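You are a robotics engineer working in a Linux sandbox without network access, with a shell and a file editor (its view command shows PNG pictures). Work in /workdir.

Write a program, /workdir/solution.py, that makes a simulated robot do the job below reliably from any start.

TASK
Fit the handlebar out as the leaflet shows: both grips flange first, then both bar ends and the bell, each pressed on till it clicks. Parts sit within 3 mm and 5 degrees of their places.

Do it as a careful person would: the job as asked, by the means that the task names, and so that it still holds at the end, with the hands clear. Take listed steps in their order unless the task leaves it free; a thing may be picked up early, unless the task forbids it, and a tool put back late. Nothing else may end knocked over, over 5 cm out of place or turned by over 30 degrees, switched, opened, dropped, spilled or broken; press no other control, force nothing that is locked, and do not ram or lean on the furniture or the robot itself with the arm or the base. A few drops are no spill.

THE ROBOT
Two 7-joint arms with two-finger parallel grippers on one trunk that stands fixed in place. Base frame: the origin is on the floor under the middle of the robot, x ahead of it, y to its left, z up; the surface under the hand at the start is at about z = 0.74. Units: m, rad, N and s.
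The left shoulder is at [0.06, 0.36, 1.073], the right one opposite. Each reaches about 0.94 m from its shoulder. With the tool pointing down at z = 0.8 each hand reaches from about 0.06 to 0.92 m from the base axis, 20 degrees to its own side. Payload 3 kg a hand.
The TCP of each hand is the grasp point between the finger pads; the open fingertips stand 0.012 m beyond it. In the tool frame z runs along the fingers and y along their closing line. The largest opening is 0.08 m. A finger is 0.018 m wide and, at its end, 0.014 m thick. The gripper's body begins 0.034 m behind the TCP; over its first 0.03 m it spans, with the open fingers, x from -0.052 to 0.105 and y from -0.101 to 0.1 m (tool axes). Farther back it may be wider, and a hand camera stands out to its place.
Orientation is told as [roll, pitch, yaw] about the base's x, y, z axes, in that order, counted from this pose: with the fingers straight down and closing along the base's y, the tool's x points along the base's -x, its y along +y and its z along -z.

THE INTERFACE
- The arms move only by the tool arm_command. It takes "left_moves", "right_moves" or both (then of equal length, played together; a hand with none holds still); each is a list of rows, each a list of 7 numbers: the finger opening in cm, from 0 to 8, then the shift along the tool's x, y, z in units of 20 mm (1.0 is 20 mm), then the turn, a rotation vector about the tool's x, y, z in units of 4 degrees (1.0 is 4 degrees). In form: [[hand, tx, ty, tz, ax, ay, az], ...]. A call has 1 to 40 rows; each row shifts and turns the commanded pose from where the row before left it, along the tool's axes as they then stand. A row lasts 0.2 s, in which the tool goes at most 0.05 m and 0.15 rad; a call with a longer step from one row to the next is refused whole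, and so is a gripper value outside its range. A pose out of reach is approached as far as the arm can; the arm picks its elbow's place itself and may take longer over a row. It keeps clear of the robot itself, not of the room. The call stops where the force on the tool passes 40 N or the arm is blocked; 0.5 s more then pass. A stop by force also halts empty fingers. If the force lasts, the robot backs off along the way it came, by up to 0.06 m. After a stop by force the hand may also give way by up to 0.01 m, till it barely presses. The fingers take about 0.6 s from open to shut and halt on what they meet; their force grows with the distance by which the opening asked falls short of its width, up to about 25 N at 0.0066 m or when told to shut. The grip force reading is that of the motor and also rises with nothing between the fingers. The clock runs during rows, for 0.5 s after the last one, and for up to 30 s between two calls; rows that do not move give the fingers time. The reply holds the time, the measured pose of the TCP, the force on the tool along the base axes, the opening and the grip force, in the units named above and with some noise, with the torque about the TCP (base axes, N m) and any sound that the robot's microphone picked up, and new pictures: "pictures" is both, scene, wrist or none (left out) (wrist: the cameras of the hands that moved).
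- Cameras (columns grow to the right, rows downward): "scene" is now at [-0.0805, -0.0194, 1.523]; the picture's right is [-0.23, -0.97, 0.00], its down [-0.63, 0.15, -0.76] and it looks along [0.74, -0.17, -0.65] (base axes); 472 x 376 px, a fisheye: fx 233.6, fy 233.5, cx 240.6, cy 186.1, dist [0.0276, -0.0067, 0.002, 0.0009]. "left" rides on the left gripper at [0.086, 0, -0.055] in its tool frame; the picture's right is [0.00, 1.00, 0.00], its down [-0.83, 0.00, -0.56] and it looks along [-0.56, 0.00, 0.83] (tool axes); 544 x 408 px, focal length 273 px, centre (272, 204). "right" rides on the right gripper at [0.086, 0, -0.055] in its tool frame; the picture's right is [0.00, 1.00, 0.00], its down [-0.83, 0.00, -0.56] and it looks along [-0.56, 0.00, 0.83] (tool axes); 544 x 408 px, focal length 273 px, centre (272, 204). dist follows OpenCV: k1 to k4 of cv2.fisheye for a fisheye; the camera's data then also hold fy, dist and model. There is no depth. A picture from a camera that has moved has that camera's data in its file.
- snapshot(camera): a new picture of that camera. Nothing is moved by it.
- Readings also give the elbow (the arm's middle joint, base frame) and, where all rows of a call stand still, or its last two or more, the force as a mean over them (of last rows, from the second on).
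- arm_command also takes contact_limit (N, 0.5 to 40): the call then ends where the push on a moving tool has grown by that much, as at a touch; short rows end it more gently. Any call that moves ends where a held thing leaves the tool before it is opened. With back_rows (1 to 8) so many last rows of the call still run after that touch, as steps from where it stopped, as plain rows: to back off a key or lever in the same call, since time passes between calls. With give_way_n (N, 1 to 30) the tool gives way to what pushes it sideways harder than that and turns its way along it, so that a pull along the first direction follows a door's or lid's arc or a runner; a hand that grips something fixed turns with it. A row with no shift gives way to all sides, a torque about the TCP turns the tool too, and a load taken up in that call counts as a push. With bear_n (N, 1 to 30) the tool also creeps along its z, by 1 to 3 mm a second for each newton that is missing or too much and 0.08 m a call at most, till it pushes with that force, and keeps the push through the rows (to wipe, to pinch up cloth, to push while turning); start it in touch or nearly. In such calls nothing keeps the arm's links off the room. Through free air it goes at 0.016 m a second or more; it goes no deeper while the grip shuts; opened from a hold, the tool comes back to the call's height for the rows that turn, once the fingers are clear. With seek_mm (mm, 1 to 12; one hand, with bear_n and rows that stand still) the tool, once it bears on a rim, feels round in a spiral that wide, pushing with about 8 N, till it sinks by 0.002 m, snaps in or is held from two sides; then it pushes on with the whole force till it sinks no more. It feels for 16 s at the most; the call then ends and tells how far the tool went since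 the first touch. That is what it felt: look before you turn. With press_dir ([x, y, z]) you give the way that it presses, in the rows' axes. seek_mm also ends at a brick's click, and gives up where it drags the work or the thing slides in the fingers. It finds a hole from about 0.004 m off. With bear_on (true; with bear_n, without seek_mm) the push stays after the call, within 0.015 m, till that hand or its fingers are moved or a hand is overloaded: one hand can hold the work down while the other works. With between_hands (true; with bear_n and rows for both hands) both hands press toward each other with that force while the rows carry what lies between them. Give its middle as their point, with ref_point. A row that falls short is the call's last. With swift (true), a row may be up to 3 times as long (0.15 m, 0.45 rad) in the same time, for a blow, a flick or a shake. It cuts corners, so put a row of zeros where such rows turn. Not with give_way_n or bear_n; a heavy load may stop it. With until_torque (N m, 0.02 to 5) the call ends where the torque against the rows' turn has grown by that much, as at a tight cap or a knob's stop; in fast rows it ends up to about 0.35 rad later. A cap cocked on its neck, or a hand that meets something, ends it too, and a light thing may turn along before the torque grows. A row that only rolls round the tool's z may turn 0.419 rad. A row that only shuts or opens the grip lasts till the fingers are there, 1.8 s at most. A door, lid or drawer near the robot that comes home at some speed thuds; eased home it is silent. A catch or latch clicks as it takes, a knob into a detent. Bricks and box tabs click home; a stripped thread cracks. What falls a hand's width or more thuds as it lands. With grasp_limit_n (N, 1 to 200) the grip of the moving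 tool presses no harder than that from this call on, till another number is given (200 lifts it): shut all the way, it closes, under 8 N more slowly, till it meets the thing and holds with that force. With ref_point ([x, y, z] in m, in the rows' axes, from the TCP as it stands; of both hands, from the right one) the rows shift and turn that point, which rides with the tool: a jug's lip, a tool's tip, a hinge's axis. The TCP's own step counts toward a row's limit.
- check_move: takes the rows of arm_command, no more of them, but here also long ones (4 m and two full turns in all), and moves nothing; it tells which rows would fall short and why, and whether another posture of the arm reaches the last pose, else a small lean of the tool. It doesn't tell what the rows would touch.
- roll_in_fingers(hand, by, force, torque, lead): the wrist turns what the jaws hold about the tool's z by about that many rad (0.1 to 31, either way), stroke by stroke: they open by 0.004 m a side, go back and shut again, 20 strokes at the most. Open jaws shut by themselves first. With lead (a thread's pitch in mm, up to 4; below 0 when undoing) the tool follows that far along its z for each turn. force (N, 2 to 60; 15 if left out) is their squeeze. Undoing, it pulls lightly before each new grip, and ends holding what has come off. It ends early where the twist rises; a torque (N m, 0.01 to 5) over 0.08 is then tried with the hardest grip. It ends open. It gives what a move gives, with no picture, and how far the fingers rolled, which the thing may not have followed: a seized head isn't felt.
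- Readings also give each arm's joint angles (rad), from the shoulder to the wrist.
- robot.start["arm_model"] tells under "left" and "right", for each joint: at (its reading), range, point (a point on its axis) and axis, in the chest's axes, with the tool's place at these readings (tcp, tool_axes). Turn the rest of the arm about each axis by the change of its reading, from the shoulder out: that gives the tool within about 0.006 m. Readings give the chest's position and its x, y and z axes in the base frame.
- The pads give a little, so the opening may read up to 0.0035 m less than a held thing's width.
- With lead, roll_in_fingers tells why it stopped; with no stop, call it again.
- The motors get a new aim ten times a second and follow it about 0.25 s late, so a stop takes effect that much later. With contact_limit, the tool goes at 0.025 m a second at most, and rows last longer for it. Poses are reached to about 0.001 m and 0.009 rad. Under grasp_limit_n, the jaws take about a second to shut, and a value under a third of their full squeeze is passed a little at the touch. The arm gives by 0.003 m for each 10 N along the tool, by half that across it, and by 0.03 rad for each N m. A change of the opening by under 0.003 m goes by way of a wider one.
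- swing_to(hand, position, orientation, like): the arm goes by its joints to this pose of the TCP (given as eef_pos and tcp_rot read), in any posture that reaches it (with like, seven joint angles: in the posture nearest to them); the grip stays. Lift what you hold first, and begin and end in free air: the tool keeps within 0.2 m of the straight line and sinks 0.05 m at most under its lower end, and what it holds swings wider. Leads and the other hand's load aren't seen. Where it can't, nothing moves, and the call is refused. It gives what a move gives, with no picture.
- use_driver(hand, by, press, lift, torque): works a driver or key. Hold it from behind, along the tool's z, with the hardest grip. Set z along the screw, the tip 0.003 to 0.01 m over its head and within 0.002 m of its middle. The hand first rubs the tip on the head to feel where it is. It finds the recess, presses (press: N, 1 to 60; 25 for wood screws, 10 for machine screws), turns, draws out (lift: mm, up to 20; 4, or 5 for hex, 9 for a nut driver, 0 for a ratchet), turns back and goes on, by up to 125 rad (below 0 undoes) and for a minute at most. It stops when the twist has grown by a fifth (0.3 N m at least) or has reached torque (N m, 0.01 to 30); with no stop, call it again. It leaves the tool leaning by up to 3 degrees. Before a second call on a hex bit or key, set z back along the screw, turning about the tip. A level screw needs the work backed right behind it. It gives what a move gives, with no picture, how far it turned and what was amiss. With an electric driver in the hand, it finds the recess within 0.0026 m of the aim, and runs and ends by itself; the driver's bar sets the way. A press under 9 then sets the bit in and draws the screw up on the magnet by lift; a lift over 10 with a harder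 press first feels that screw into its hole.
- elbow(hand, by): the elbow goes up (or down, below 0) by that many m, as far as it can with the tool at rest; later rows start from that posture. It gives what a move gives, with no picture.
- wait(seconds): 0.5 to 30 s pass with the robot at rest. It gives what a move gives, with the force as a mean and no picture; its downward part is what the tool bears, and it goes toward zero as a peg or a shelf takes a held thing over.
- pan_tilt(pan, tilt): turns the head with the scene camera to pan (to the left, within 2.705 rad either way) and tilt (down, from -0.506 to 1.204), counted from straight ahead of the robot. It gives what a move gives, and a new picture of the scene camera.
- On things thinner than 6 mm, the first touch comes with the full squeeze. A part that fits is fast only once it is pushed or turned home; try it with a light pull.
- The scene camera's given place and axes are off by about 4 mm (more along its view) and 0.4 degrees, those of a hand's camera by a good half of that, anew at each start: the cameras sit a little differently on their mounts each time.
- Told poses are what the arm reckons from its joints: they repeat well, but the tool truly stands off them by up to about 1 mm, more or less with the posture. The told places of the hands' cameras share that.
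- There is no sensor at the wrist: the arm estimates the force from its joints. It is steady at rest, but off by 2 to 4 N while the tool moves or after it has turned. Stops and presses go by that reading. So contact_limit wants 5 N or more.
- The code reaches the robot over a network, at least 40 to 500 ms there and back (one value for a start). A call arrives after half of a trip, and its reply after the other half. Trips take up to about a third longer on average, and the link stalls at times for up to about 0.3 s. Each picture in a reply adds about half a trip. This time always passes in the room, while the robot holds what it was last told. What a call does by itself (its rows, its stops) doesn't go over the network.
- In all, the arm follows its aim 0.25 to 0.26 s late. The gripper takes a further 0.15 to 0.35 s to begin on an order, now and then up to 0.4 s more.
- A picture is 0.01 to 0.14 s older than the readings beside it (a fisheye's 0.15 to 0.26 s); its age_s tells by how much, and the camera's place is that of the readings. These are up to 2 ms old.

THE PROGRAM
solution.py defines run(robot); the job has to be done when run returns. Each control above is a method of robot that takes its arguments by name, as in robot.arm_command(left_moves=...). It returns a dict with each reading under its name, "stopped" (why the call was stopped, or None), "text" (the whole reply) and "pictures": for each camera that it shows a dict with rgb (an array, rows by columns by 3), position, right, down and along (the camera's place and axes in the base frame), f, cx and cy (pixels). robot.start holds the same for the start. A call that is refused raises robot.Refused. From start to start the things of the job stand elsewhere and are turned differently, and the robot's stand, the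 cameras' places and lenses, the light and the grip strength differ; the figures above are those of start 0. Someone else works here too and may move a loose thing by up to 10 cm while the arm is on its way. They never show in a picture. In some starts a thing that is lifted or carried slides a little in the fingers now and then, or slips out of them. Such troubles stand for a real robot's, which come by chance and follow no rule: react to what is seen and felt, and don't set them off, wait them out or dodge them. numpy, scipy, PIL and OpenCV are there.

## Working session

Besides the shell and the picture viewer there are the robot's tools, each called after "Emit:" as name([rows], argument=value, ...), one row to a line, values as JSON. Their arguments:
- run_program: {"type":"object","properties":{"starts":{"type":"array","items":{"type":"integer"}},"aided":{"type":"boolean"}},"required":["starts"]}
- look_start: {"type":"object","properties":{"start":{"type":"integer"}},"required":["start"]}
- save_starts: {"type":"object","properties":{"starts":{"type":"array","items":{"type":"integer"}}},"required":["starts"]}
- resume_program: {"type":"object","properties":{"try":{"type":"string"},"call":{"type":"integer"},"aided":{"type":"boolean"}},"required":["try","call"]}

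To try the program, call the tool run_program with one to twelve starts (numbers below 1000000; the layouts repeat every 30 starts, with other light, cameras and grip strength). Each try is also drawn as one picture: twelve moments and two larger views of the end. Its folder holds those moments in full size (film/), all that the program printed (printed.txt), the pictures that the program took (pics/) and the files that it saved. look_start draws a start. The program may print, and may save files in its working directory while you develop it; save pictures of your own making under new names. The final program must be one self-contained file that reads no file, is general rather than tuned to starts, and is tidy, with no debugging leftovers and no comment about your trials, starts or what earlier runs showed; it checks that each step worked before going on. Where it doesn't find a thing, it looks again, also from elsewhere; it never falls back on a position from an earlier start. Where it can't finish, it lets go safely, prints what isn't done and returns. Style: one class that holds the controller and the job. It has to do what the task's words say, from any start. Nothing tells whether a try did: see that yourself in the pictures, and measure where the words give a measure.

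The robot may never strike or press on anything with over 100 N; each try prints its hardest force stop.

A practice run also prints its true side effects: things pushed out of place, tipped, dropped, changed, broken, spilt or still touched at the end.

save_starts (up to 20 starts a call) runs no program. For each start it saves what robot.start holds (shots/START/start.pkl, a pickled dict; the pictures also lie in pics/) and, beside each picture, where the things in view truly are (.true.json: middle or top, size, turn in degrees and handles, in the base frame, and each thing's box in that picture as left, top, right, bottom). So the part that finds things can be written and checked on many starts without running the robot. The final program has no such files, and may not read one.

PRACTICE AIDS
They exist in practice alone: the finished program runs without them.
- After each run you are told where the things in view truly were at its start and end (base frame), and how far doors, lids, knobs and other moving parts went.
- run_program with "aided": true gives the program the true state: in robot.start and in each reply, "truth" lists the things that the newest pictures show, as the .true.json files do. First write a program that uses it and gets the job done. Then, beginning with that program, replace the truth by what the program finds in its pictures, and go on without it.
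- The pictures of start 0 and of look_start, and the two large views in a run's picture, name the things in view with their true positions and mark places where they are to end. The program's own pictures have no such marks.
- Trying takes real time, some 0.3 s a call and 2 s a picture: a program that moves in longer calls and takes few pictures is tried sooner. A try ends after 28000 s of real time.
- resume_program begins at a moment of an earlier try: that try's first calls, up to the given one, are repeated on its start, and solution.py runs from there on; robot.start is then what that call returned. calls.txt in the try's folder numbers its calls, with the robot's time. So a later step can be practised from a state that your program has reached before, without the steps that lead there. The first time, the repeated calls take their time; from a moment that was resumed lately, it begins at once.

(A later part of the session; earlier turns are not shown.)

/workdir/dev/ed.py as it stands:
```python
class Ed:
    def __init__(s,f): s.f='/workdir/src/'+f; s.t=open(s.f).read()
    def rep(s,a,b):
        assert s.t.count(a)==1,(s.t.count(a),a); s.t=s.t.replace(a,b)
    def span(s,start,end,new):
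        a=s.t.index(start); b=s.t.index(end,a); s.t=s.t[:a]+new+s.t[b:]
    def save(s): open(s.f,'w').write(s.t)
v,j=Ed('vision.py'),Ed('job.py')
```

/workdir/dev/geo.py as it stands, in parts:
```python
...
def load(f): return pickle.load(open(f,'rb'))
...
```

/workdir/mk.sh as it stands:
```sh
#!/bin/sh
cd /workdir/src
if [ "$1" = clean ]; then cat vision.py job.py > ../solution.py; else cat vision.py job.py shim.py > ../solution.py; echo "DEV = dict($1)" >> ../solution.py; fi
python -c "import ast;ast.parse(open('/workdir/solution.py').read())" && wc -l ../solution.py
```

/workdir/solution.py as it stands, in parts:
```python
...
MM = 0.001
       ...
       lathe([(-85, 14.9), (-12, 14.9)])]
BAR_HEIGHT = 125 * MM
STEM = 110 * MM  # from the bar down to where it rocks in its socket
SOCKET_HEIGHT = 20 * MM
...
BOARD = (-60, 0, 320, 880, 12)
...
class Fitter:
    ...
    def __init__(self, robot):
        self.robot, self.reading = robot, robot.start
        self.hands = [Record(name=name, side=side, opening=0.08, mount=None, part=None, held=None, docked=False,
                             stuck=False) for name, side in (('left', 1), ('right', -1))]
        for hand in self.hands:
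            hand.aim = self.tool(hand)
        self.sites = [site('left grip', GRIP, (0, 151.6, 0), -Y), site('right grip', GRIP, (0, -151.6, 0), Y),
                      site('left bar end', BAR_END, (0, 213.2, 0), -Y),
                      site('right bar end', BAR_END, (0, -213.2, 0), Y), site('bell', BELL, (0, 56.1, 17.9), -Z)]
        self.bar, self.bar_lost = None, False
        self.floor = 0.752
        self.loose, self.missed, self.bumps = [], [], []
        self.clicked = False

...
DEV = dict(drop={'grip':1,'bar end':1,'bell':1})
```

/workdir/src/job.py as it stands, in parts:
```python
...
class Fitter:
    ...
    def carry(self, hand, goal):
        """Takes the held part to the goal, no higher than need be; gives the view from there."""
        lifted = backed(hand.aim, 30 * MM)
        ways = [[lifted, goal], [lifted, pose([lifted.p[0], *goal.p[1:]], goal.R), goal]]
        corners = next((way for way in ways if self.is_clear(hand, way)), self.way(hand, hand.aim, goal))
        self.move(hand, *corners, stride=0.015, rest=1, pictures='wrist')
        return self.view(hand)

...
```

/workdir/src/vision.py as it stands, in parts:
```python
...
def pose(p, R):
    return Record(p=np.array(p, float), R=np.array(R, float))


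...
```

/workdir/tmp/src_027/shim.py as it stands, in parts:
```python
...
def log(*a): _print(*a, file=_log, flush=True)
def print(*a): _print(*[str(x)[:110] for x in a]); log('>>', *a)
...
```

```bash
cd /workdir && cat > tmp/d.py <<'EOF'
import re,glob,numpy as np
num=r'\[\s*(-?[\d.]+)\s+(-?[\d.]+)\s+(-?[\d.]+)\s*\]'
for f in sorted(glob.glob('runs/0[12][0-9]_*/log.txt')):
    if int(f[5:8])<17: continue
    L=open(f).read().split('\n'); bar=None
    for i,l in enumerate(L):
        if '= find_bar' in l and re.search(num,l) and bar is None: bar=np.array(re.search(num,l).groups(),float)
        if 'grip has slipped' in l:
            k=max(j for j in range(i) if L[j].startswith('#')); p=np.array(re.search(num,L[k]).groups(),float)
            inj=any('DROP' in x for x in L[i-4:i])
            s=next((x for x in L[i:] if '= sightings' in x and 'grip:' in x and ' T grip' in x),'')
            T=[np.array(m,float) for m in re.findall(num,s.split(' T ')[-1])]
            T=[t for t in T if t[2]<850 and min(np.linalg.norm((t-bar)[:2]-[-140,y]) for y in(170,-170))>3] 
            print(f[5:17],'inj' if inj else 'nat',((p-bar)+[0,0,125]).round(),'->',[((t-bar)+[0,0,125]).round().tolist() for t in T])
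EOF
python tmp/d.py
```

```text
018_start11/ inj [-78. 161. 200.] -> [[-82.0, 162.0, 18.0]]
018_start11/ inj [ -90. -163.  201.] -> [[-102.0, -166.0, 19.0]]
018_start12/ inj [ -70. -158.  200.] -> [[-43.0, -159.0, 18.0]]
018_start13/ inj [-111.  169.  200.] -> [[58.0, 199.0, 21.0], [-143.0, -166.0, 27.0]]
018_start13/ inj [ -82. -157.  200.] -> [[-89.0, -160.0, 22.0]]
018_start15/ inj [ -70. -161.  200.] -> [[-71.0, -160.0, 19.0]]
018_start15/ inj [-94. 163. 200.] -> [[-100.0, 164.0, 19.0]]
018_start16/ inj [-62. 159. 199.] -> [[10.0, 162.0, 17.0]]
018_start16/ inj [ -90. -164.  198.] -> [[-73.0, -167.0, 17.0]]
018_start17/ inj [-135.  167.  200.] -> [[-41.0, 171.0, 17.0]]
018_start17/ inj [-101. -163.  200.] -> [[182.0, -246.0, 6.0]]
021_start40/ inj [-41. 311. 129.] -> [[-54.0, 312.0, 17.0]]
021_start40/ inj [ -84. -309.  132.] -> [[52.0, -322.0, 17.0]]
021_start41/ inj [-125.  313.  129.] -> [[-140.0, 300.0, 48.0]]
021_start41/ inj [ -14. -295.  131.] -> [[-44.0, -311.0, 17.0]]
021_start42/ inj [-139.  223.   95.] -> [[-139.0, 191.0, 25.0]]
021_start42/ inj [-139. -219.   97.] -> [[-139.0, -190.0, 25.0]]
021_start43/ inj [-126.  311.  128.] -> [[-139.0, 291.0, 43.0]]
021_start43/ inj [-122. -312.  126.] -> [[-25.0, -299.0, 17.0]]
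021_start44/ inj [-140.  247.  106.] -> [[-142.0, 216.0, 24.0]]
021_start44/ inj [-112. -310.  132.] -> [[-139.0, -289.0, 43.0]]
021_start45/ inj [-139.  302.  125.] -> [[-141.0, 268.0, 42.0]]
021_start45/ inj [-140. -296.  126.] -> [[-140.0, -268.0, 38.0]]
021_start46/ inj [-84. 312. 126.] -> [[40.0, 290.0, 17.0]]
021_start46/ inj [-140. -311.  129.] -> [[-140.0, -191.0, 25.0]]
021_start47/ inj [-83. 311. 129.] -> [[-37.0, 300.0, 18.0]]
021_start47/ inj [-139. -299.  128.] -> [[-1004.0, -174.0, -734.0]]
022_start93/ nat [-140.  241.  104.] -> [[-140.0, 196.0, 27.0]]
022_start94/ nat [  1. 278. 130.] -> [[2.0, 278.0, 18.0]]
022_start94/ nat [  1. 278. 130.] -> [[2.0, 278.0, 18.0]]
022_start98/ nat [-140. -168.   51.] -> []
022_start98/ nat [  -2. -276.  132.] -> [[-8.0, -286.0, 18.0]]
022_start98/ nat [  -2. -276.  132.] -> [[-8.0, -286.0, 18.0]]
022_start99/ nat [-140. -273.  116.] -> [[-138.0, -232.0, 24.0]]
023_start109 nat [-141.  224.   98.] -> []
023_start109 nat [  1. 311. 132.] -> [[-13.0, 310.0, 19.0]]
025_start173 nat [-140.  246.  105.] -> [[-140.0, 191.0, 25.0]]
025_start203 nat [-143.  234.  101.] -> [[-142.0, 191.0, 27.0]]
025_start203 nat [-141. -214.   95.] -> []
026_start173 nat [-56. 248. 160.] -> [[-63.0, 201.0, 18.0]]
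027_start125 nat [-150. -239.  103.] -> [[-45.0, -232.0, 18.0]]
027_start263 nat [ -1. 313. 129.] -> [[-5.0, 311.0, 17.0]]
027_start263 nat [ -2. 313. 126.] -> [[-1.0, 312.0, 17.0]]
027_start263 nat [ -27. -294.  130.] -> [[-69.0, -299.0, 18.0]]
027_start263 nat [  -4. -309.  131.] -> [[-9.0, -311.0, 17.0]]
028_start130 inj [-141.  287.  120.] -> [[-138.0, 248.0, 40.0]]
028_start131 inj [-140.  312.  129.] -> [[-50.0, 307.0, 18.0]]
028_start131 inj [-139. -220.   97.] -> []
028_start131 nat [-135. -308.  131.] -> [[-139.0, -267.0, 43.0]]
028_start132 inj [-127.  311.  129.] -> [[-1540.0, 236.0, -733.0]]
028_start133 inj [-42. 313. 128.] -> [[-71.0, 312.0, 17.0]]
028_start133 inj [ -15. -311.  135.] -> [[-48.0, -311.0, 17.0]]
028_start134 inj [-28. 310. 128.] -> [[-55.0, 312.0, 16.0]]
028_start134 inj [   1. -311.  131.] -> [[-23.0, -310.0, 16.0]]
028_start135 inj [-139.  300.  123.] -> [[-124.0, 264.0, 21.0]]
028_start135 inj [-138. -269.  114.] -> [[-138.0, -233.0, 22.0]]
028_start136 inj [-139.  299.  123.] -> [[-97.0, 268.0, 18.0]]
028_start136 inj [-126. -310.  130.] -> [[-139.0, -284.0, 41.0]]
028_start137 inj [-112.  311.  130.] -> [[-55.0, 294.0, 18.0]]
028_start137 inj [ -15. -312.  132.] -> [[-45.0, -313.0, 18.0]]
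```

```bash
cd /workdir && cat > tmp/e.py <<'EOF'
exec(open('/workdir/dev/ed.py').read())
j.rep("""        ways = [[lifted, goal], [lifted, pose([lifted.p[0], *goal.p[1:]], goal.R), goal]]
""","""        bends = [pose([lifted.p[0], y, goal.p[2]], goal.R) for y in ((lifted.p[1] + goal.p[1]) / 2, goal.p[1])]
        ways = [[lifted, goal]] + [[lifted, bend, goal] for bend in bends]
""")
j.save()
EOF
python tmp/e.py && ./mk.sh "drop={'grip':2,'bar end':0,'bell':0}"
```

```text
1310 ../solution.py
```

Emit:
run_program(starts=[130,132,138,139,140,141,142,144,145,146,147,148], aided=true)

```text
start 130: the program ran to its end; ended at 505 s after 232 calls; force stops 0; side effects: none; picture: runs/029_start130/film.png
truly, at the start (base frame, m): orange handlebar grip middle [0.486, 0.05, 0.775], turned -80.0 degrees; black bar end middle [0.486, 0.198, 0.775], turned -90.0 degrees; orange handlebar grip middle [0.486, -0.29, 0.775], turned -100.0 degrees; black bar end middle [0.486, -0.437, 0.775], turned -90.0 degrees; brass bell middle [0.409, 0.002, 0.768], turned 121.0 degrees; silver handlebar middle [0.626, -0.12, 0.828], turned -90.0 degrees
truly, at the end (base frame, m): orange handlebar grip middle [0.625, 0.032, 0.877], turned 1.0 degrees; orange handlebar grip middle [0.628, -0.272, 0.877], turned 1.0 degrees; black bar end middle [0.628, -0.33, 0.877], turned 176.0 degrees; brass bell middle [0.626, -0.064, 0.911], turned 101.0 degrees; white axle bolt pack middle [0.546, 0.55, 0.751], turned -86.0 degrees; silver handlebar middle [0.626, -0.12, 0.828], turned -90.0 degrees; paste pot middle [0.726, 0.415, 0.761], turned -100.0 degrees; handlebar kit board middle [0.566, -0.12, 0.766], turned -90.0 degrees
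left grip: the grip has slipped out of the fingers
left grip: the grip has slipped out of the fingers
right grip: the grip has slipped out of the fingers
right grip: the grip has slipped out of the fingers
All five parts are on.

start 132: the program ran to its end; ended at 543 s after 240 calls; force stops 0; side effects: none; picture: runs/029_start132/film.png
truly, at the start (base frame, m): orange handlebar grip middle [0.636, 0.25, 0.775], turned -74.0 degrees; black bar end middle [0.636, 0.397, 0.775], turned -90.0 degrees; orange handlebar grip middle [0.636, -0.09, 0.775], turned -105.0 degrees; black bar end middle [0.636, -0.237, 0.775], turned -90.0 degrees; brass bell middle [0.693, 0.319, 0.768], turned -5.0 degrees; silver handlebar middle [0.776, 0.08, 0.828], turned -90.0 degrees; handlebar kit board middle [0.716, 0.08, 0.766], turned -90.0 degrees
truly, at the end (base frame, m): orange handlebar grip middle [0.777, -0.072, 0.877], turned -180.0 degrees; orange handlebar grip middle [0.776, 0.232, 0.877], turned 0.0 degrees; black bar end middle [0.777, -0.129, 0.877], turned 124.0 degrees; brass bell middle [0.776, 0.136, 0.911], turned -35.0 degrees
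left grip: the grip does not lie where it did
left grip: the grip has slipped out of the fingers
left grip: the grip has slipped out of the fingers
right grip: the grip has slipped out of the fingers
right grip: the grip has slipped out of the fingers
All five parts are on.

start 138: the program ran to its end; ended at 596 s after 249 calls; force stops 0; side effects: none; picture: runs/029_start138/film.png
truly, at the start (base frame, m): orange handlebar grip middle [0.636, 0.05, 0.775], turned -76.0 degrees; black bar end middle [0.636, 0.197, 0.775], turned -90.0 degrees; orange handlebar grip middle [0.636, -0.29, 0.775], turned -104.0 degrees; black bar end middle [0.636, -0.437, 0.775], turned -90.0 degrees; brass bell middle [0.665, -0.077, 0.768], turned 75.0 degrees; silver handlebar middle [0.776, -0.12, 0.828], turned -90.0 degrees
truly, at the end (base frame, m): orange handlebar grip middle [0.775, 0.032, 0.877], turned 0.0 degrees; black bar end middle [0.776, -0.33, 0.877], turned -177.0 degrees; orange handlebar grip middle [0.776, -0.272, 0.877], turned -180.0 degrees; brass bell middle [0.776, -0.064, 0.911], turned 117.0 degrees; white axle bolt pack middle [0.696, 0.55, 0.751], turned -86.0 degrees
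left grip: the grip has slipped out of the fingers
left grip: the grip has slipped out of the fingers
right grip: the grip has slipped out of the fingers
right grip: the grip has slipped out of the fingers
left bar end: the left arm fell short
All five parts are on.

start 139: the program ran to its end; ended at 457 s after 216 calls; force stops 0; side effects: none; picture: runs/029_start139/film.png
truly, at the start (base frame, m): orange handlebar grip middle [0.586, 0.05, 0.775], turned -75.0 degrees; black bar end middle [0.586, 0.198, 0.775], turned -90.0 degrees; orange handlebar grip middle [0.586, -0.29, 0.775], turned -105.0 degrees; black bar end middle [0.586, -0.437, 0.775], turned -90.0 degrees; brass bell middle [0.646, -0.101, 0.768], turned 147.0 degrees; silver handlebar middle [0.726, -0.12, 0.828], turned -90.0 degrees; handlebar kit board middle [0.666, -0.12, 0.766], turned -90.0 degrees
truly, at the end (base frame, m): orange handlebar grip middle [0.725, 0.032, 0.877], turned 0.0 degrees; orange handlebar grip middle [0.727, -0.272, 0.877], turned 0.0 degrees; black bar end middle [0.727, -0.329, 0.877], turned 0.0 degrees; brass bell middle [0.725, -0.064, 0.911], turned -153.0 degrees; white axle bolt pack middle [0.646, 0.55, 0.751], turned -86.0 degrees
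left grip: the grip has slipped out of the fingers
left grip: the grip has slipped out of the fingers
right grip: the grip has slipped out of the fingers
right grip: the grip has slipped out of the fingers
All five parts are on.

start 140: the program ran to its end; ended at 454 s after 211 calls; force stops 0; side effects: none; picture: runs/029_start140/film.png
truly, at the start (base frame, m): orange handlebar grip middle [0.586, 0.2, 0.775], turned -76.0 degrees; black bar end middle [0.586, 0.348, 0.775], turned -90.0 degrees; orange handlebar grip middle [0.586, -0.14, 0.775], turned -104.0 degrees; black bar end middle [0.586, -0.287, 0.775], turned -90.0 degrees; brass bell middle [0.61, 0.09, 0.768], turned -20.0 degrees; silver handlebar middle [0.726, 0.03, 0.828], turned -90.0 degrees; handlebar kit board middle [0.666, 0.03, 0.766], turned -90.0 degrees
truly, at the end (base frame, m): orange handlebar grip middle [0.727, 0.182, 0.877], turned 0.0 degrees; orange handlebar grip middle [0.726, -0.121, 0.877], turned 180.0 degrees; black bar end middle [0.726, -0.18, 0.877], turned 113.0 degrees; brass bell middle [0.726, 0.086, 0.911], turned -50.0 degrees
left grip: the grip has slipped out of the fingers
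left grip: the grip has slipped out of the fingers
right grip: the grip has slipped out of the fingers
right grip: the grip has slipped out of the fingers
All five parts are on.

start 141: the program ran to its end; ended at 460 s after 215 calls; force stops 0; side effects: none; picture: runs/029_start141/film.png
truly, at the start (base frame, m): orange handlebar grip middle [0.636, 0.15, 0.775], turned -75.0 degrees; black bar end middle [0.636, 0.298, 0.775], turned -90.0 degrees; orange handlebar grip middle [0.636, -0.19, 0.775], turned -104.0 degrees; black bar end middle [0.636, -0.337, 0.775], turned -90.0 degrees; brass bell middle [0.675, 0.043, 0.768], turned -96.0 degrees; silver handlebar middle [0.776, -0.02, 0.828], turned -90.0 degrees
truly, at the end (base frame, m): orange handlebar grip middle [0.776, 0.132, 0.877], turned 0.0 degrees; orange handlebar grip middle [0.776, -0.171, 0.877], turned -180.0 degrees; black bar end middle [0.777, -0.229, 0.877], turned 122.0 degrees; brass bell middle [0.776, 0.037, 0.911], turned -140.0 degrees
left grip: the grip has slipped out of the fingers
left grip: the grip has slipped out of the fingers
right grip: the grip has slipped out of the fingers
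right grip: the grip has slipped out of the fingers
All five parts are on.

start 142: the program ran to its end; ended at 437 s after 214 calls; force stops 0; side effects: none; picture: runs/029_start142/film.png
truly, at the start (base frame, m): orange handlebar grip middle [0.636, 0.15, 0.775], turned -79.0 degrees; black bar end middle [0.636, 0.298, 0.775], turned -90.0 degrees; orange handlebar grip middle [0.636, -0.19, 0.775], turned -101.0 degrees; black bar end middle [0.636, -0.337, 0.775], turned -90.0 degrees; brass bell middle [0.592, 0.012, 0.768], turned 58.0 degrees; silver handlebar middle [0.776, -0.02, 0.828], turned -90.0 degrees
truly, at the end (base frame, m): orange handlebar grip middle [0.775, 0.132, 0.877], turned 0.0 degrees; orange handlebar grip middle [0.776, -0.172, 0.877], turned -180.0 degrees; black bar end middle [0.776, -0.23, 0.877], turned 3.0 degrees; brass bell middle [0.775, 0.036, 0.911], turned 37.0 degrees
left grip: the grip has slipped out of the fingers
left grip: the grip has slipped out of the fingers
right grip: the grip has slipped out of the fingers
right grip: the grip has slipped out of the fingers
All five parts are on.

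start 144: the program ran to its end; ended at 454 s after 211 calls; force stops 0; side effects: hb grip r was dropped, not set down; hb grip l was dropped, not set down; picture: runs/029_start144/film.png
truly, at the start (base frame, m): orange handlebar grip middle [0.536, 0.15, 0.775], turned -74.0 degrees; black bar end middle [0.536, 0.298, 0.775], turned -90.0 degrees; orange handlebar grip middle [0.536, -0.19, 0.775], turned -105.0 degrees; black bar end middle [0.536, -0.337, 0.775], turned -90.0 degrees; brass bell middle [0.598, 0.06, 0.768], turned 106.0 degrees; silver handlebar middle [0.676, -0.02, 0.828], turned -90.0 degrees; handlebar kit board middle [0.616, -0.02, 0.766], turned -90.0 degrees
truly, at the end (base frame, m): orange handlebar grip middle [0.675, 0.132, 0.877], turned 0.0 degrees; orange handlebar grip middle [0.677, -0.172, 0.877], turned -180.0 degrees; black bar end middle [0.677, -0.229, 0.877], turned 123.0 degrees; brass bell middle [0.676, 0.036, 0.911], turned 165.0 degrees; white axle bolt pack middle [0.596, 0.65, 0.751], turned -86.0 degrees
left grip: the grip has slipped out of the fingers
left grip: the grip has slipped out of the fingers
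right grip: the grip has slipped out of the fingers
right grip: the grip has slipped out of the fingers
All five parts are on.

start 145: the program ran to its end; ended at 564 s after 252 calls; force stops 0; side effects: none; picture: runs/029_start145/film.png
truly, at the start (base frame, m): orange handlebar grip middle [0.636, 0.05, 0.775], turned -74.0 degrees; black bar end middle [0.636, 0.198, 0.775], turned -90.0 degrees; orange handlebar grip middle [0.636, -0.29, 0.775], turned -105.0 degrees; black bar end middle [0.636, -0.437, 0.775], turned -90.0 degrees; brass bell middle [0.7, -0.039, 0.768], turned -175.0 degrees
truly, at the end (base frame, m): orange handlebar grip middle [0.776, 0.032, 0.877], turned 0.0 degrees; orange handlebar grip middle [0.776, -0.272, 0.877], turned 180.0 degrees; black bar end middle [0.776, -0.329, 0.877], turned 2.0 degrees; brass bell middle [0.776, -0.064, 0.911], turned -118.0 degrees; white axle bolt pack middle [0.696, 0.55, 0.751], turned -86.0 degrees
left grip: the grip has slipped out of the fingers
left grip: the grip has slipped out of the fingers
right grip: the grip has slipped out of the fingers
right grip: the grip has slipped out of the fingers
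bell: the bell has slipped out of the fingers
All five parts are on.

start 146: the program ran to its end; ended at 479 s after 227 calls; force stops 0; side effects: none; picture: runs/029_start146/film.png
truly, at the start (base frame, m): orange handlebar grip middle [0.486, 0.2, 0.775], turned -74.0 degrees; black bar end middle [0.486, 0.347, 0.775], turned -90.0 degrees; orange handlebar grip middle [0.486, -0.14, 0.775], turned -106.0 degrees; black bar end middle [0.486, -0.287, 0.775], turned -90.0 degrees; brass bell middle [0.566, 0.078, 0.768], turned 28.0 degrees; silver handlebar middle [0.626, 0.03, 0.828], turned -90.0 degrees; handlebar kit board middle [0.566, 0.03, 0.766], turned -90.0 degrees
truly, at the end (base frame, m): orange handlebar grip middle [0.625, 0.182, 0.877], turned -180.0 degrees; orange handlebar grip middle [0.627, -0.122, 0.877], turned 0.0 degrees; black bar end middle [0.627, -0.18, 0.877], turned 1.0 degrees; brass bell middle [0.625, 0.086, 0.911], turned -27.0 degrees; grease pot middle [0.726, -0.505, 0.762], turned -100.0 degrees; white axle bolt pack middle [0.546, 0.7, 0.751], turned -86.0 degrees
left grip: the grip has slipped out of the fingers
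left grip: the grip has slipped out of the fingers
right grip: the grip has slipped out of the fingers
right grip: the grip has slipped out of the fingers
right grip: the grip has slipped out of the fingers
All five parts are on.

start 147: the program ran to its end; ended at 846 s after 333 calls; force stops 0; side effects: none; picture: runs/029_start147/film.png
truly, at the start (base frame, m): orange handlebar grip middle [0.636, 0.05, 0.775], turned -76.0 degrees; black bar end middle [0.636, 0.198, 0.775], turned -90.0 degrees; orange handlebar grip middle [0.636, -0.29, 0.775], turned -103.0 degrees; black bar end middle [0.636, -0.437, 0.775], turned -90.0 degrees; brass bell middle [0.647, -0.071, 0.768], turned 34.0 degrees; silver handlebar middle [0.776, -0.12, 0.828], turned -90.0 degrees
truly, at the end (base frame, m): orange handlebar grip middle [0.776, 0.032, 0.877], turned 180.0 degrees; orange handlebar grip middle [0.775, -0.272, 0.877], turned 180.0 degrees; black bar end middle [0.775, -0.33, 0.877], turned 4.0 degrees; brass bell middle [0.776, -0.064, 0.911], turned 15.0 degrees
left grip: the grip has slipped out of the fingers
left grip: the grip has slipped out of the fingers
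left grip: the grip has slipped out of the fingers
right grip: the grip has slipped out of the fingers
right grip: the grip has slipped out of the fingers
bell: the bell has slipped out of the fingers
bell: the bell has slipped out of the fingers
bell: the bell does not lie where it did
All five parts are on.

start 148: the program ran to its end; ended at 512 s after 221 calls; force stops 0; side effects: hb grip l was dropped, not set down; hb grip r was dropped, not set down; picture: runs/029_start148/film.png
truly, at the start (base frame, m): orange handlebar grip middle [0.636, 0.05, 0.775], turned -79.0 degrees; black bar end middle [0.636, 0.198, 0.775], turned -90.0 degrees; orange handlebar grip middle [0.636, -0.29, 0.775], turned -100.0 degrees; black bar end middle [0.636, -0.437, 0.775], turned -90.0 degrees; brass bell middle [0.565, 0.23, 0.768], turned -52.0 degrees; silver handlebar middle [0.776, -0.12, 0.828], turned -90.0 degrees
truly, at the end (base frame, m): orange handlebar grip middle [0.775, 0.032, 0.877], turned 0.0 degrees; orange handlebar grip middle [0.777, -0.272, 0.877], turned -180.0 degrees; black bar end middle [0.777, -0.329, 0.877], turned 40.0 degrees; brass bell middle [0.776, -0.064, 0.911], turned -39.0 degrees; white axle bolt pack middle [0.696, 0.55, 0.751], turned -86.0 degrees
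left grip: the grip has slipped out of the fingers
left grip: the grip has slipped out of the fingers
right grip: the grip has slipped out of the fingers
right grip: the grip has slipped out of the fingers
All five parts are on.
```

```bash
cd /workdir && cp -r src tmp/src_029 && grep -hE "NEAR|done=False|fast=False|short|RELAY" runs/029_*/log.txt | cut -c1-190; echo; grep -n -B14 -A22 "arm fell short" runs/029_start138/log.txt | cut -c1-210; grep -h "= inspect" runs/029_*/log.txt | grep -o "off \[[^]]*\] t[0-9.]*" | python -c "
import sys,re,numpy as np
a=np.array([[float(x) for x in re.findall(r'-?[\d.]+',l)] for l in sys.stdin]); print(len(a), np.linalg.norm(a[:,:3],axis=1).max(), a[:,3].max())"
```

```text
  = press (0.0s) left grip fast=False clicked=False
#125 t278 l n40 [786.8 141.2 967. ] [-7.  31.8 42.5] F [0.2, -0.7, 0.7] g80.0  ['left hand out of reach, approached as far as the arm can: row 12 (row 12: the arm is stretched; short by 0.00
  !! approach: the left arm fell short
>> left bar end: the left arm fell short
#126 t279 l n2 [785.7 141.8 975.2] [-6.9 31.8 42.7] F [0.4, 0.8, -2.7] g80.0  ['left hand out of reach, approached as far as the arm can: row 1 (row 1: the arm is stretched; short by 0.02 m 
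  = plan (4.7s) left held [-3.4  0.   6.1] t150.0 y180.0 cost 26.21 grasp [633.5 236.  768.4] t150.4 y-70.2 yaw -70 RELAY
  NEAR 1.9 at 4/23 carry line_up
  NEAR 1.6 at 4/22 carry line_up
  = press (0.0s) right grip fast=False clicked=False
  NEAR 2.9 at 1/8 look sight
  = plan (2.5s) right held [-5.1  0.   8.5] t80.0 y180.0 cost 48.45 grasp [637.4 -60.3 780.9] t145.6 y102.6 yaw 138 RELAY
  = plan (4.0s) right held [-10.9   0.   -6.9] t150.0 y180.0 cost 112.16 grasp [ 675.7 -134.1  772.1] t151.5 y37.9 yaw 40 RELAY
  = plan (3.7s) right held [-12.4   0.   -9.5] t150.0 y180.0 cost 117.33 grasp [673.7 -85.9 768.5] t149.9 y49.8 yaw 50 RELAY
  = plan (2.2s) right held [17.   0.   7.5] t90.0 y0.0 cost 80.94 grasp [656.9 -82.7 776.1] t162.0 y176.0 yaw -4 RELAY
  = plan (4.5s) left held [-10.9   0.   -6.9] t150.0 y180.0 cost 128.36 grasp [ 684.5 -162.7  771.5] t149.2 y-48.4 yaw -50 RELAY
  NEAR -1.1 at 32/35 travel look_from
  NEAR -1.3 at 2/40 carry line_up

179-#117 t247 r n4 [ 775.9 -268.8  920.4] [ 0.1  0.7 89.8] F [-0.1, 0.3, 0.1] g50.1  
180-#118 t249 r n8 pic [ 720.8 -269.2  924.2] [ 0.2  0.3 89.7] F [-1.0, -1.2, 0.4] g50.1  
181-#119 t251 r n5 pic [ 830.4 -269.7  924.6] [ 0.2  0.3 89.8] F [0.1, -0.4, 0.1] g50.1  
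182-  = see_bar (1.3s) [ 776.3 -120.4  877. ] [ 0.4 -0.   0.1] s0.77 T handlebar [ 776. -120.  828.] t0
183-  = inspect (2.0s) right grip done=True [ 776.6 -271.3  876.1] t89.8 y90.2 s0.80 off [ 0.2 -0.1  0.7] t0.2 y-175.0 T grip [775.  32. 877.] t90 | grip [ 777. -272.  877.] t90
184-#120 t257 r n18 [ 400.2 -399.6 1050.3] [ 0.   0.2 -0.2] F [-2.2, -1.7, 1.6] g50.1  
185-#121 t260 l n12 pic [640.1 208.1 957.6] [ 0.2  0.1 -0.1] F [-2.1, -0.6, 0.1] g50.1  
186-  = sightings (0.8s) bar end: [634.3 230.1 762.3] t166.3 y15.7 s0.70 T end [636. 231. 767.] t180
187-  = find (0.8s) [634.3 230.1 762.3] t166.3 y15.7 s0.70
188-  = plan (5.1s) left held [ 6.7  0.  11. ] t40.0 y0.0 cost 12.08 grasp [631.9 231.2 774.9] t145.1 y-87.6 yaw -109 tool [775.4 105.6 880.5] t129.7 y-81.5 yaw 85
189-#123 t272 l n23 pic [726.8  92.9 935.2] [-15.2  48.5  78.5] F [0.7, 0.7, 0.2] g80.0  
190-#124 t273 l n5 pic [833.8  70.7 934.7] [-15.1  48.4  78.5] F [-0.4, 0.7, -1.4] g80.0  
191-  = see_bar (1.7s) [ 776.1 -120.2  878.4] [-0.1 -0.2  0.3] s0.84 T handlebar [ 776. -120.  828.] t0
192-#125 t278 l n40 [786.8 141.2 967. ] [-7.  31.8 42.5] F [0.2, -0.7, 0.7] g80.0  ['left hand out of reach, approached as far as the arm can: row 12 (row 12: the arm is stretched; short by 0.006 m and 0.105 ra
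193:  !! approach: the left arm fell short
194:>> left bar end: the left arm fell short
195-#126 t279 l n2 [785.7 141.8 975.2] [-6.9 31.8 42.7] F [0.4, 0.8, -2.7] g80.0  ['left hand out of reach, approached as far as the arm can: row 1 (row 1: the arm is stretched; short by 0.02 m and 0.0 rad)']
196-#127 t283 l n0 [ 399.6  399.9 1053.1] [-0.3 -0.1  0. ] F [-0.3, -0.5, -0.2] g80.0  
197-#128 t286 r n10 pic [ 637.3 -444.1  956. ] [-0.2  0.2  0. ] F [-1.9, -2.6, 1.9] g50.1  
198-  = sightings (0.7s) bar end: [ 637.9 -439.   770. ] t88.3 y89.9 s0.68 T end [636. 231. 767.] t180 | end [ 636. -437.  775.] t90
199-  = find (0.8s) [ 637.9 -439.   770. ] t88.3 y89.9 s0.68
200-  = plan (0.1s) right held [10.3  0.   1.2] t100.0 y0.0 cost 5.90 grasp [ 637.9 -449.1  772.6] t171.7 y-90.1 yaw -90 tool [773.4 103.  880.4] t148.6 y19.5 yaw 93
201-#130 t292 r n22 pic [718.3  78.  946.7] [-30.3  -8.3  95. ] F [-0.4, -0.4, 0.3] g80.0  
202-#131 t293 r n5 pic [827.9  87.6 949.1] [-33.8 -10.1  96. ] F [-1.8, -0.1, -0.3] g80.0  
203-  = see_bar (1.1s) [ 774.6 -120.   875. ] [ 0.3 -0.2  0.1] s0.80 T handlebar [ 776. -120.  828.] t0
204-#132 t303 r n39 pic [ 637.2 -443.1  815.8] [  0.   -8.5 -90.1] F [-3.9, -4.5, 4.9] g80.0  
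205-  = approach (1.8s) [ 635.8 -439.3  774.6] t89.8 y89.7 s0.68
206-#133 t304 r n3 [ 635.2 -443.8  807.9] [  0.2  -9.6 -90.1] F [-3.9, -4.6, 4.8] g43.0  
207-#134 t306 r n8 L8 [ 634.6 -449.3  776. ] [  0.2  -9.6 -90.1] F [-1.6, 1.7, -1.3] g43.0  
208-#135 t307 r n1 pic [ 634.6 -449.3  776. ] [  0.2  -9.6 -90.1] F [-1.3, 1.5, -1.6] g43.0  
209-#136 t308 r n1 [ 634.6 -449.3  776. ] [  0.2  -9.6 -90.1] F [-1.4, 1.6, -1.5] g43.0  
210-#137 t309 r n1 [ 635.9 -448.6  777.2] [  0.2  -9.6 -90.1] F [-0.8, 1.3, -2.1] g43.0  
211-#138 t311 r n4 [ 635.8 -448.7  777.3] [  0.2  -9.6 -90.1] F [-1.1, 1.5, -2.0] g30.6  
212-  = take (1.9s) [ 9.9 -0.   0.7] t99.9 y0.1
213-#139 t312 r n5 L10 [ 635.9 -448.6  777.7] [  0.1  -9.6 -90.1] F [0.3, -0.4, 1.1] g30.4 stopped in row 3 (right hand): TOUCH 
214-#140 t314 r n6 L10 [ 635.9 -445.2  799.2] [  0.2  -9.6 -90.1] F [-0.2, 0.5, -0.8] g30.4  
215-  carry 3 corners 53 rows
216-#141 t322 r n40 [636.1 117.3 875.4] [-28.5  -8.8  81.4] F [3.1, 1.2, -4.0] g30.4  
60 1.70293863659264 1.6
```

```bash
cd /workdir && cat > tmp/e.py <<'EOF'
exec(open('/workdir/dev/ed.py').read())
v.rep("BAR_HEIGHT = 125 * MM\n","TABLE_HEIGHT = 0.74\nBAR_HEIGHT = 125 * MM  # over the board\n")
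j.rep("self.floor = 0.752\n","self.floor = TABLE_HEIGHT + BOARD[4] * MM\n")
v.save(); j.save()
EOF
python tmp/e.py && ./mk.sh clean && awk 'length>120{print FNR": "length}' solution.py; python - <<'EOF'
import ast,re,collections
s=open('/workdir/solution.py').read(); t=ast.parse(s)
names=[n.name for n in ast.walk(t) if isinstance(n,(ast.FunctionDef,ast.ClassDef))]+[x.id for n in t.body if isinstance(n,ast.Assign) for tg in n.targets for x in ast.walk(tg) if isinstance(x,ast.Name)]
print('unused:',[n for n in names if len(re.findall(r'\b'+n+r'\b',s))<2])
for f in ast.walk(t):
    if isinstance(f,ast.FunctionDef):
        st={x.id for x in ast.walk(f) if isinstance(x,ast.Name) and isinstance(x.ctx,ast.Store)}|{a.arg for a in f.args.args}
        ld={x.id for x in ast.walk(f) if isinstance(x,ast.Name) and isinstance(x.ctx,ast.Load)}
        if st-ld-{'_','self'}: print(f.name,st-ld-{'_','self'})
print([n.name for n in ast.walk(t) if isinstance(n,ast.ClassDef)], re.findall(r'truth|open\(|pickle|DEV',s))
EOF
grep -n "#" solution.py; md5sum solution.py
```

```text
1215 ../solution.py
unused: ['__init__']
['Fitter'] []
19:Setback = RuntimeError  # raised where a step does not work out
22:# Poses
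60:# The kit. Sizes are in mm; a part's z is the way it is pressed on.
106:BAR_HEIGHT = 125 * MM  # over the board
107:STEM = 110 * MM  # from the bar down to where it rocks in its socket
109:# The board, and the socket and the cradles on it: x and y from the bar's foot, and the three sizes.
114:# tilt: the degrees of its z from straight up once it is on the bar. force: the most it is pressed on with, in N.
115:# holds: where along its z a part is gripped to be fitted; spare_holds also serve to lay it down anew.
116:# rests: how it can lie on a level surface, as (degrees of its z from straight up, height of its origin).
117:# marks: circles on its surface, as (height, radius, whether they are of the part's colour).
141:# Outlines of models, and what hides them
192:        # A strip of the surface faces the eye within this angle of the eye's bearing.
224:# Pictures. A view holds an image, its camera and the cones that block its sight.
226:WIDE = (8, 6, 4, 3, 2, 1.5, 1.5)  # how many pixels far edges are sought, round by round
228:FIXED = (1e-6, 1e-5)  # the spread of a pose that is only to be scored
440:# The hand and the arm
442:PAD = 3 * MM  # from the TCP to the middle of the pads
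443:CAMERA = np.array([86, 0, -55]) * MM  # in the tool frame
627:    # Moving
749:    # Seeing
933:    # Planning
1028:    # The steps of the job
6c051f23edc5a88050a954b3074bf3ea  solution.py
```

Emit:
run_program(starts=[300,301,302,303,304,305,306,307,308,309])

```text
start 300: the program ran to its end; ended at 372 s after 163 calls; force stops 0; side effects: none; picture: runs/030_start300/film.png
truly, at the start (base frame, m): orange handlebar grip middle [0.486, 0.15, 0.775], turned -80.0 degrees; black bar end middle [0.486, 0.298, 0.775], turned -90.0 degrees; orange handlebar grip middle [0.486, -0.19, 0.775], turned -100.0 degrees; black bar end middle [0.486, -0.337, 0.775], turned -90.0 degrees; brass bell middle [0.417, 0.04, 0.768], turned 69.0 degrees; silver handlebar middle [0.626, -0.02, 0.828], turned -90.0 degrees; handlebar kit board middle [0.566, -0.02, 0.766], turned -90.0 degrees
truly, at the end (base frame, m): orange handlebar grip middle [0.624, 0.132, 0.877], turned 3.0 degrees; orange handlebar grip middle [0.626, -0.172, 0.877], turned 173.0 degrees; black bar end middle [0.627, -0.23, 0.877], turned 1.0 degrees; brass bell middle [0.625, 0.036, 0.911], turned 59.0 degrees; white axle bolt pack middle [0.546, 0.65, 0.751], turned -86.0 degrees
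left grip: the grip has slipped out of the fingers
All five parts are on.

start 301: the program ran to its end; ended at 301 s after 143 calls; force stops 0; side effects: none; picture: runs/030_start301/film.png
truly, at the start (base frame, m): orange handlebar grip middle [0.486, 0.2, 0.775], turned -73.0 degrees; black bar end middle [0.486, 0.347, 0.775], turned -90.0 degrees; orange handlebar grip middle [0.486, -0.14, 0.775], turned -106.0 degrees; black bar end middle [0.486, -0.287, 0.775], turned -90.0 degrees; brass bell middle [0.566, 0.339, 0.768], turned 174.0 degrees; silver handlebar middle [0.626, 0.03, 0.828], turned -90.0 degrees; handlebar kit board middle [0.566, 0.03, 0.766], turned -90.0 degrees
truly, at the end (base frame, m): orange handlebar grip middle [0.626, 0.182, 0.877], turned 155.0 degrees; orange handlebar grip middle [0.627, -0.122, 0.877], turned 1.0 degrees; black bar end middle [0.627, -0.18, 0.877], turned 14.0 degrees; brass bell middle [0.626, 0.086, 0.911], turned -151.0 degrees; grease pot middle [0.726, -0.505, 0.762], turned -100.0 degrees; white axle bolt pack middle [0.546, 0.7, 0.751], turned -86.0 degrees
All five parts are on.

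start 302: the program ran to its end; ended at 311 s after 151 calls; force stops 0; side effects: none; picture: runs/030_start302/film.png
truly, at the start (base frame, m): orange handlebar grip middle [0.586, 0.2, 0.775], turned -76.0 degrees; black bar end middle [0.586, 0.348, 0.775], turned -90.0 degrees; orange handlebar grip middle [0.586, -0.14, 0.775], turned -104.0 degrees; black bar end middle [0.586, -0.287, 0.775], turned -90.0 degrees; brass bell middle [0.602, 0.068, 0.768], turned 84.0 degrees
truly, at the end (base frame, m): orange handlebar grip middle [0.726, 0.182, 0.877], turned 33.0 degrees; orange handlebar grip middle [0.726, -0.122, 0.877], turned 0.0 degrees; black bar end middle [0.725, -0.179, 0.877], turned 30.0 degrees; brass bell middle [0.726, 0.086, 0.911], turned 64.0 degrees
All five parts are on.

start 303: the program ran to its end; ended at 311 s after 153 calls; force stops 0; side effects: none; picture: runs/030_start303/film.png
truly, at the start (base frame, m): orange handlebar grip middle [0.586, 0.2, 0.775], turned -79.0 degrees; black bar end middle [0.586, 0.348, 0.775], turned -90.0 degrees; orange handlebar grip middle [0.586, -0.14, 0.775], turned -101.0 degrees; black bar end middle [0.586, -0.287, 0.775], turned -90.0 degrees; brass bell middle [0.534, 0.058, 0.768], turned -41.0 degrees; silver handlebar middle [0.726, 0.03, 0.828], turned -90.0 degrees
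truly, at the end (base frame, m): orange handlebar grip middle [0.728, 0.182, 0.877], turned 176.0 degrees; orange handlebar grip middle [0.724, -0.122, 0.877], turned 0.0 degrees; black bar end middle [0.723, -0.18, 0.877], turned 0.0 degrees; brass bell middle [0.727, 0.086, 0.911], turned -91.0 degrees
All five parts are on.

start 304: the program ran to its end; ended at 349 s after 153 calls; force stops 0; side effects: none; picture: runs/030_start304/film.png
truly, at the start (base frame, m): orange handlebar grip middle [0.636, 0.1, 0.775], turned -74.0 degrees; black bar end middle [0.636, 0.247, 0.775], turned -90.0 degrees; orange handlebar grip middle [0.636, -0.24, 0.775], turned -105.0 degrees; black bar end middle [0.636, -0.387, 0.775], turned -90.0 degrees; brass bell middle [0.699, 0.134, 0.768], turned -40.0 degrees; silver handlebar middle [0.776, -0.07, 0.828], turned -90.0 degrees
truly, at the end (base frame, m): orange handlebar grip middle [0.776, 0.082, 0.877], turned 175.0 degrees; orange handlebar grip middle [0.776, -0.222, 0.877], turned 179.0 degrees; black bar end middle [0.775, -0.28, 0.877], turned 4.0 degrees; brass bell middle [0.776, -0.014, 0.911], turned -50.0 degrees
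All five parts are on.

start 305: the program ran to its end; ended at 422 s after 186 calls; force stops 0; side effects: none; picture: runs/030_start305/film.png
truly, at the start (base frame, m): orange handlebar grip middle [0.486, 0.15, 0.775], turned -74.0 degrees; black bar end middle [0.486, 0.298, 0.775], turned -90.0 degrees; orange handlebar grip middle [0.486, -0.19, 0.775], turned -105.0 degrees; black bar end middle [0.486, -0.337, 0.775], turned -90.0 degrees; brass bell middle [0.557, 0.159, 0.768], turned 25.0 degrees; silver handlebar middle [0.626, -0.02, 0.828], turned -90.0 degrees; handlebar kit board middle [0.566, -0.02, 0.766], turned -90.0 degrees
truly, at the end (base frame, m): orange handlebar grip middle [0.625, 0.132, 0.877], turned 0.0 degrees; orange handlebar grip middle [0.625, -0.171, 0.877], turned -180.0 degrees; black bar end middle [0.625, -0.229, 0.877], turned 4.0 degrees; brass bell middle [0.625, 0.036, 0.911], turned -52.0 degrees; white axle bolt pack middle [0.546, 0.65, 0.751], turned -86.0 degrees
left grip: the grip has slipped out of the fingers
right grip: the grip has slipped out of the fingers
All five parts are on.

start 306: the program ran to its end; ended at 335 s after 143 calls; force stops 0; side effects: none; picture: runs/030_start306/film.png
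truly, at the start (base frame, m): orange handlebar grip middle [0.586, 0.15, 0.775], turned -73.0 degrees; black bar end middle [0.586, 0.298, 0.775], turned -90.0 degrees; orange handlebar grip middle [0.586, -0.19, 0.775], turned -106.0 degrees; black bar end middle [0.586, -0.337, 0.775], turned -90.0 degrees; brass bell middle [0.663, 0.257, 0.768], turned -167.0 degrees; silver handlebar middle [0.726, -0.02, 0.828], turned -90.0 degrees; handlebar kit board middle [0.666, -0.02, 0.766], turned -90.0 degrees
truly, at the end (base frame, m): orange handlebar grip middle [0.726, 0.132, 0.877], turned 122.0 degrees; orange handlebar grip middle [0.727, -0.171, 0.877], turned 177.0 degrees; black bar end middle [0.727, -0.229, 0.877], turned 127.0 degrees; brass bell middle [0.726, 0.036, 0.911], turned 172.0 degrees
All five parts are on.

start 307: the program ran to its end; ended at 337 s after 149 calls; force stops 0; side effects: none; picture: runs/030_start307/film.png
truly, at the start (base frame, m): orange handlebar grip middle [0.636, 0.2, 0.775], turned -74.0 degrees; black bar end middle [0.636, 0.347, 0.775], turned -90.0 degrees; orange handlebar grip middle [0.636, -0.14, 0.775], turned -105.0 degrees; black bar end middle [0.636, -0.287, 0.775], turned -90.0 degrees; brass bell middle [0.691, 0.235, 0.768], turned 6.0 degrees; silver handlebar middle [0.776, 0.03, 0.828], turned -90.0 degrees
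truly, at the end (base frame, m): orange handlebar grip middle [0.775, 0.182, 0.877], turned 172.0 degrees; orange handlebar grip middle [0.776, -0.122, 0.877], turned -180.0 degrees; black bar end middle [0.776, -0.18, 0.877], turned 179.0 degrees; brass bell middle [0.776, 0.086, 0.911], turned -34.0 degrees
All five parts are on.

start 308: the program ran to its end; ended at 366 s after 148 calls; force stops 0; side effects: none; picture: runs/030_start308/film.png
truly, at the start (base frame, m): orange handlebar grip middle [0.536, 0.25, 0.775], turned -73.0 degrees; black bar end middle [0.536, 0.398, 0.775], turned -90.0 degrees; orange handlebar grip middle [0.536, -0.09, 0.775], turned -106.0 degrees; black bar end middle [0.536, -0.237, 0.775], turned -90.0 degrees; brass bell middle [0.618, 0.229, 0.768], turned 174.0 degrees; silver handlebar middle [0.676, 0.08, 0.828], turned -90.0 degrees
truly, at the end (base frame, m): orange handlebar grip middle [0.675, 0.232, 0.877], turned 178.0 degrees; orange handlebar grip middle [0.677, -0.072, 0.877], turned 179.0 degrees; black bar end middle [0.677, -0.129, 0.877], turned 22.0 degrees; brass bell middle [0.675, 0.136, 0.911], turned 123.0 degrees
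All five parts are on.

start 309: the program ran to its end; ended at 322 s after 152 calls; force stops 0; side effects: none; picture: runs/030_start309/film.png
truly, at the start (base frame, m): orange handlebar grip middle [0.486, 0.15, 0.775], turned -73.0 degrees; black bar end middle [0.486, 0.297, 0.775], turned -90.0 degrees; orange handlebar grip middle [0.486, -0.19, 0.775], turned -106.0 degrees; black bar end middle [0.486, -0.337, 0.775], turned -90.0 degrees; brass bell middle [0.584, 0.219, 0.768], turned -29.0 degrees; silver handlebar middle [0.626, -0.02, 0.828], turned -90.0 degrees
truly, at the end (base frame, m): orange handlebar grip middle [0.626, 0.132, 0.877], turned 178.0 degrees; orange handlebar grip middle [0.626, -0.172, 0.877], turned 2.0 degrees; black bar end middle [0.626, -0.23, 0.877], turned 174.0 degrees; brass bell middle [0.626, 0.036, 0.911], turned -90.0 degrees; white axle bolt pack middle [0.546, 0.65, 0.751], turned -86.0 degrees
All five parts are on.
```

```bash
cd /workdir && ls runs/030_start301 runs/030_start301/film; ls runs/030_start301/pics/*.png | xargs -n1 basename | tr '\n' ' '; head -c 600 runs/030_start301/pics/001_left.json; echo; sed -n '1,3p' runs/030_start301/calls.txt | cut -c1-200
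```

```text
runs/030_start301:
calls.txt
film
film.png
pics
printed.txt
solution.py

runs/030_start301/film:
00_0s.png
01_26s.png
02_50s.png
03_62s.png
04_84s.png
05_104s.png
06_129s.png
07_152s.png
08_184s.png
09_213s.png
10_259s.png
11_301s.png
000_left.png 000_right.png 000_scene.png 001_left.png 002_right.png 005_left.png 007_left.png 009_left.png 010_left.png 014_left.png 019_left.png 022_left.png 035_left.png 037_left.png 040_right.png 042_right.png 044_right.png 045_right.png 049_right.png 055_right.png 059_right.png 071_right.png 072_right.png 075_left.png 077_left.png 079_left.png 080_left.png 084_left.png 089_left.png 092_left.png 107_left.png 108_left.png 111_right.png 113_right.png 114_right.png 115_right.png 119_right.png 124_right.png 127_right.png 141_right.png 142_right.png 145_left.png 147_left.png 148_left.png 149_left.png 153_left.png 157_left.png 161_left.png 170_left.png 172_left.png {"position": [0.5297, 0.1999, 1.1864], "right": [0.0021, 1.0, 0.0039], "down": [0.941, -0.0032, 0.3384], "along": [0.3384, 0.0029, -0.941], "f": 273.2, "cx": 272.0, "cy": 204.0, "age_s": 0.05}
1 2.1 s arm_command
2 3.4 s arm_command
3 12.4 s arm_command
```

```bash
cd /workdir && cat > dev/endcheck.py <<'EOF'
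import sys,glob,json,os,cv2,numpy as np,itertools
rows=[]
for d in sorted(glob.glob(f'/workdir/runs/{sys.argv[1]}_*')):
    pics=sorted(glob.glob(d+'/pics/*.png'))[3:]
    J=[(p,json.load(open(p[:-4]+'.json'))) for p in pics]
    left=[(p,j) for p,j in J if p.endswith('left.png') and j['along'][1]<-0.4 and 0.96<j['position'][2]<1.02]
    # the last pair of left views taken from beyond the bar's left end
    ymax=max(j['position'][1] for p,j in left if j['position'][0]>0.55)
    last=[p for p,j in left if j['position'][1]>ymax-0.04 and j['position'][0]>0.55][-1]
    a=cv2.resize(cv2.imread(last),(300,225),interpolation=cv2.INTER_AREA)
    f=cv2.imread(sorted(glob.glob(d+'/film/*.png'))[-1]); h=cv2.cvtColor(f,cv2.COLOR_BGR2HSV)
    m=((h[...,0]>3)&(h[...,0]<13)&(h[...,1]>175)&(h[...,2]>90)).astype(np.float32)
    s=cv2.blur(m,(61,9)); y,x=np.unravel_index(s.argmax(),s.shape)
    near=m[max(y-20,0):y+20,max(x-70,0):x+70]; ys,xs=np.nonzero(near); x=int(xs.mean())+max(x-70,0)
    b=cv2.resize(cv2.getRectSubPix(f,(150,100),(float(x),float(y+20))),(338,225),interpolation=cv2.INTER_CUBIC)
    t=np.hstack([a,b]); cv2.putText(t,d.split('start')[-1]+' '+os.path.basename(last)[:3],(4,16),0,0.55,(0,255,255),2); rows.append(t)
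while len(rows)%2: rows.append(rows[0]*0)
cv2.imwrite('/workdir/tmp/end.png',np.vstack([np.hstack(rows[i:i+2]) for i in range(0,len(rows),2)]))
EOF
python dev/endcheck.py 030
```

```text
(no output)
```

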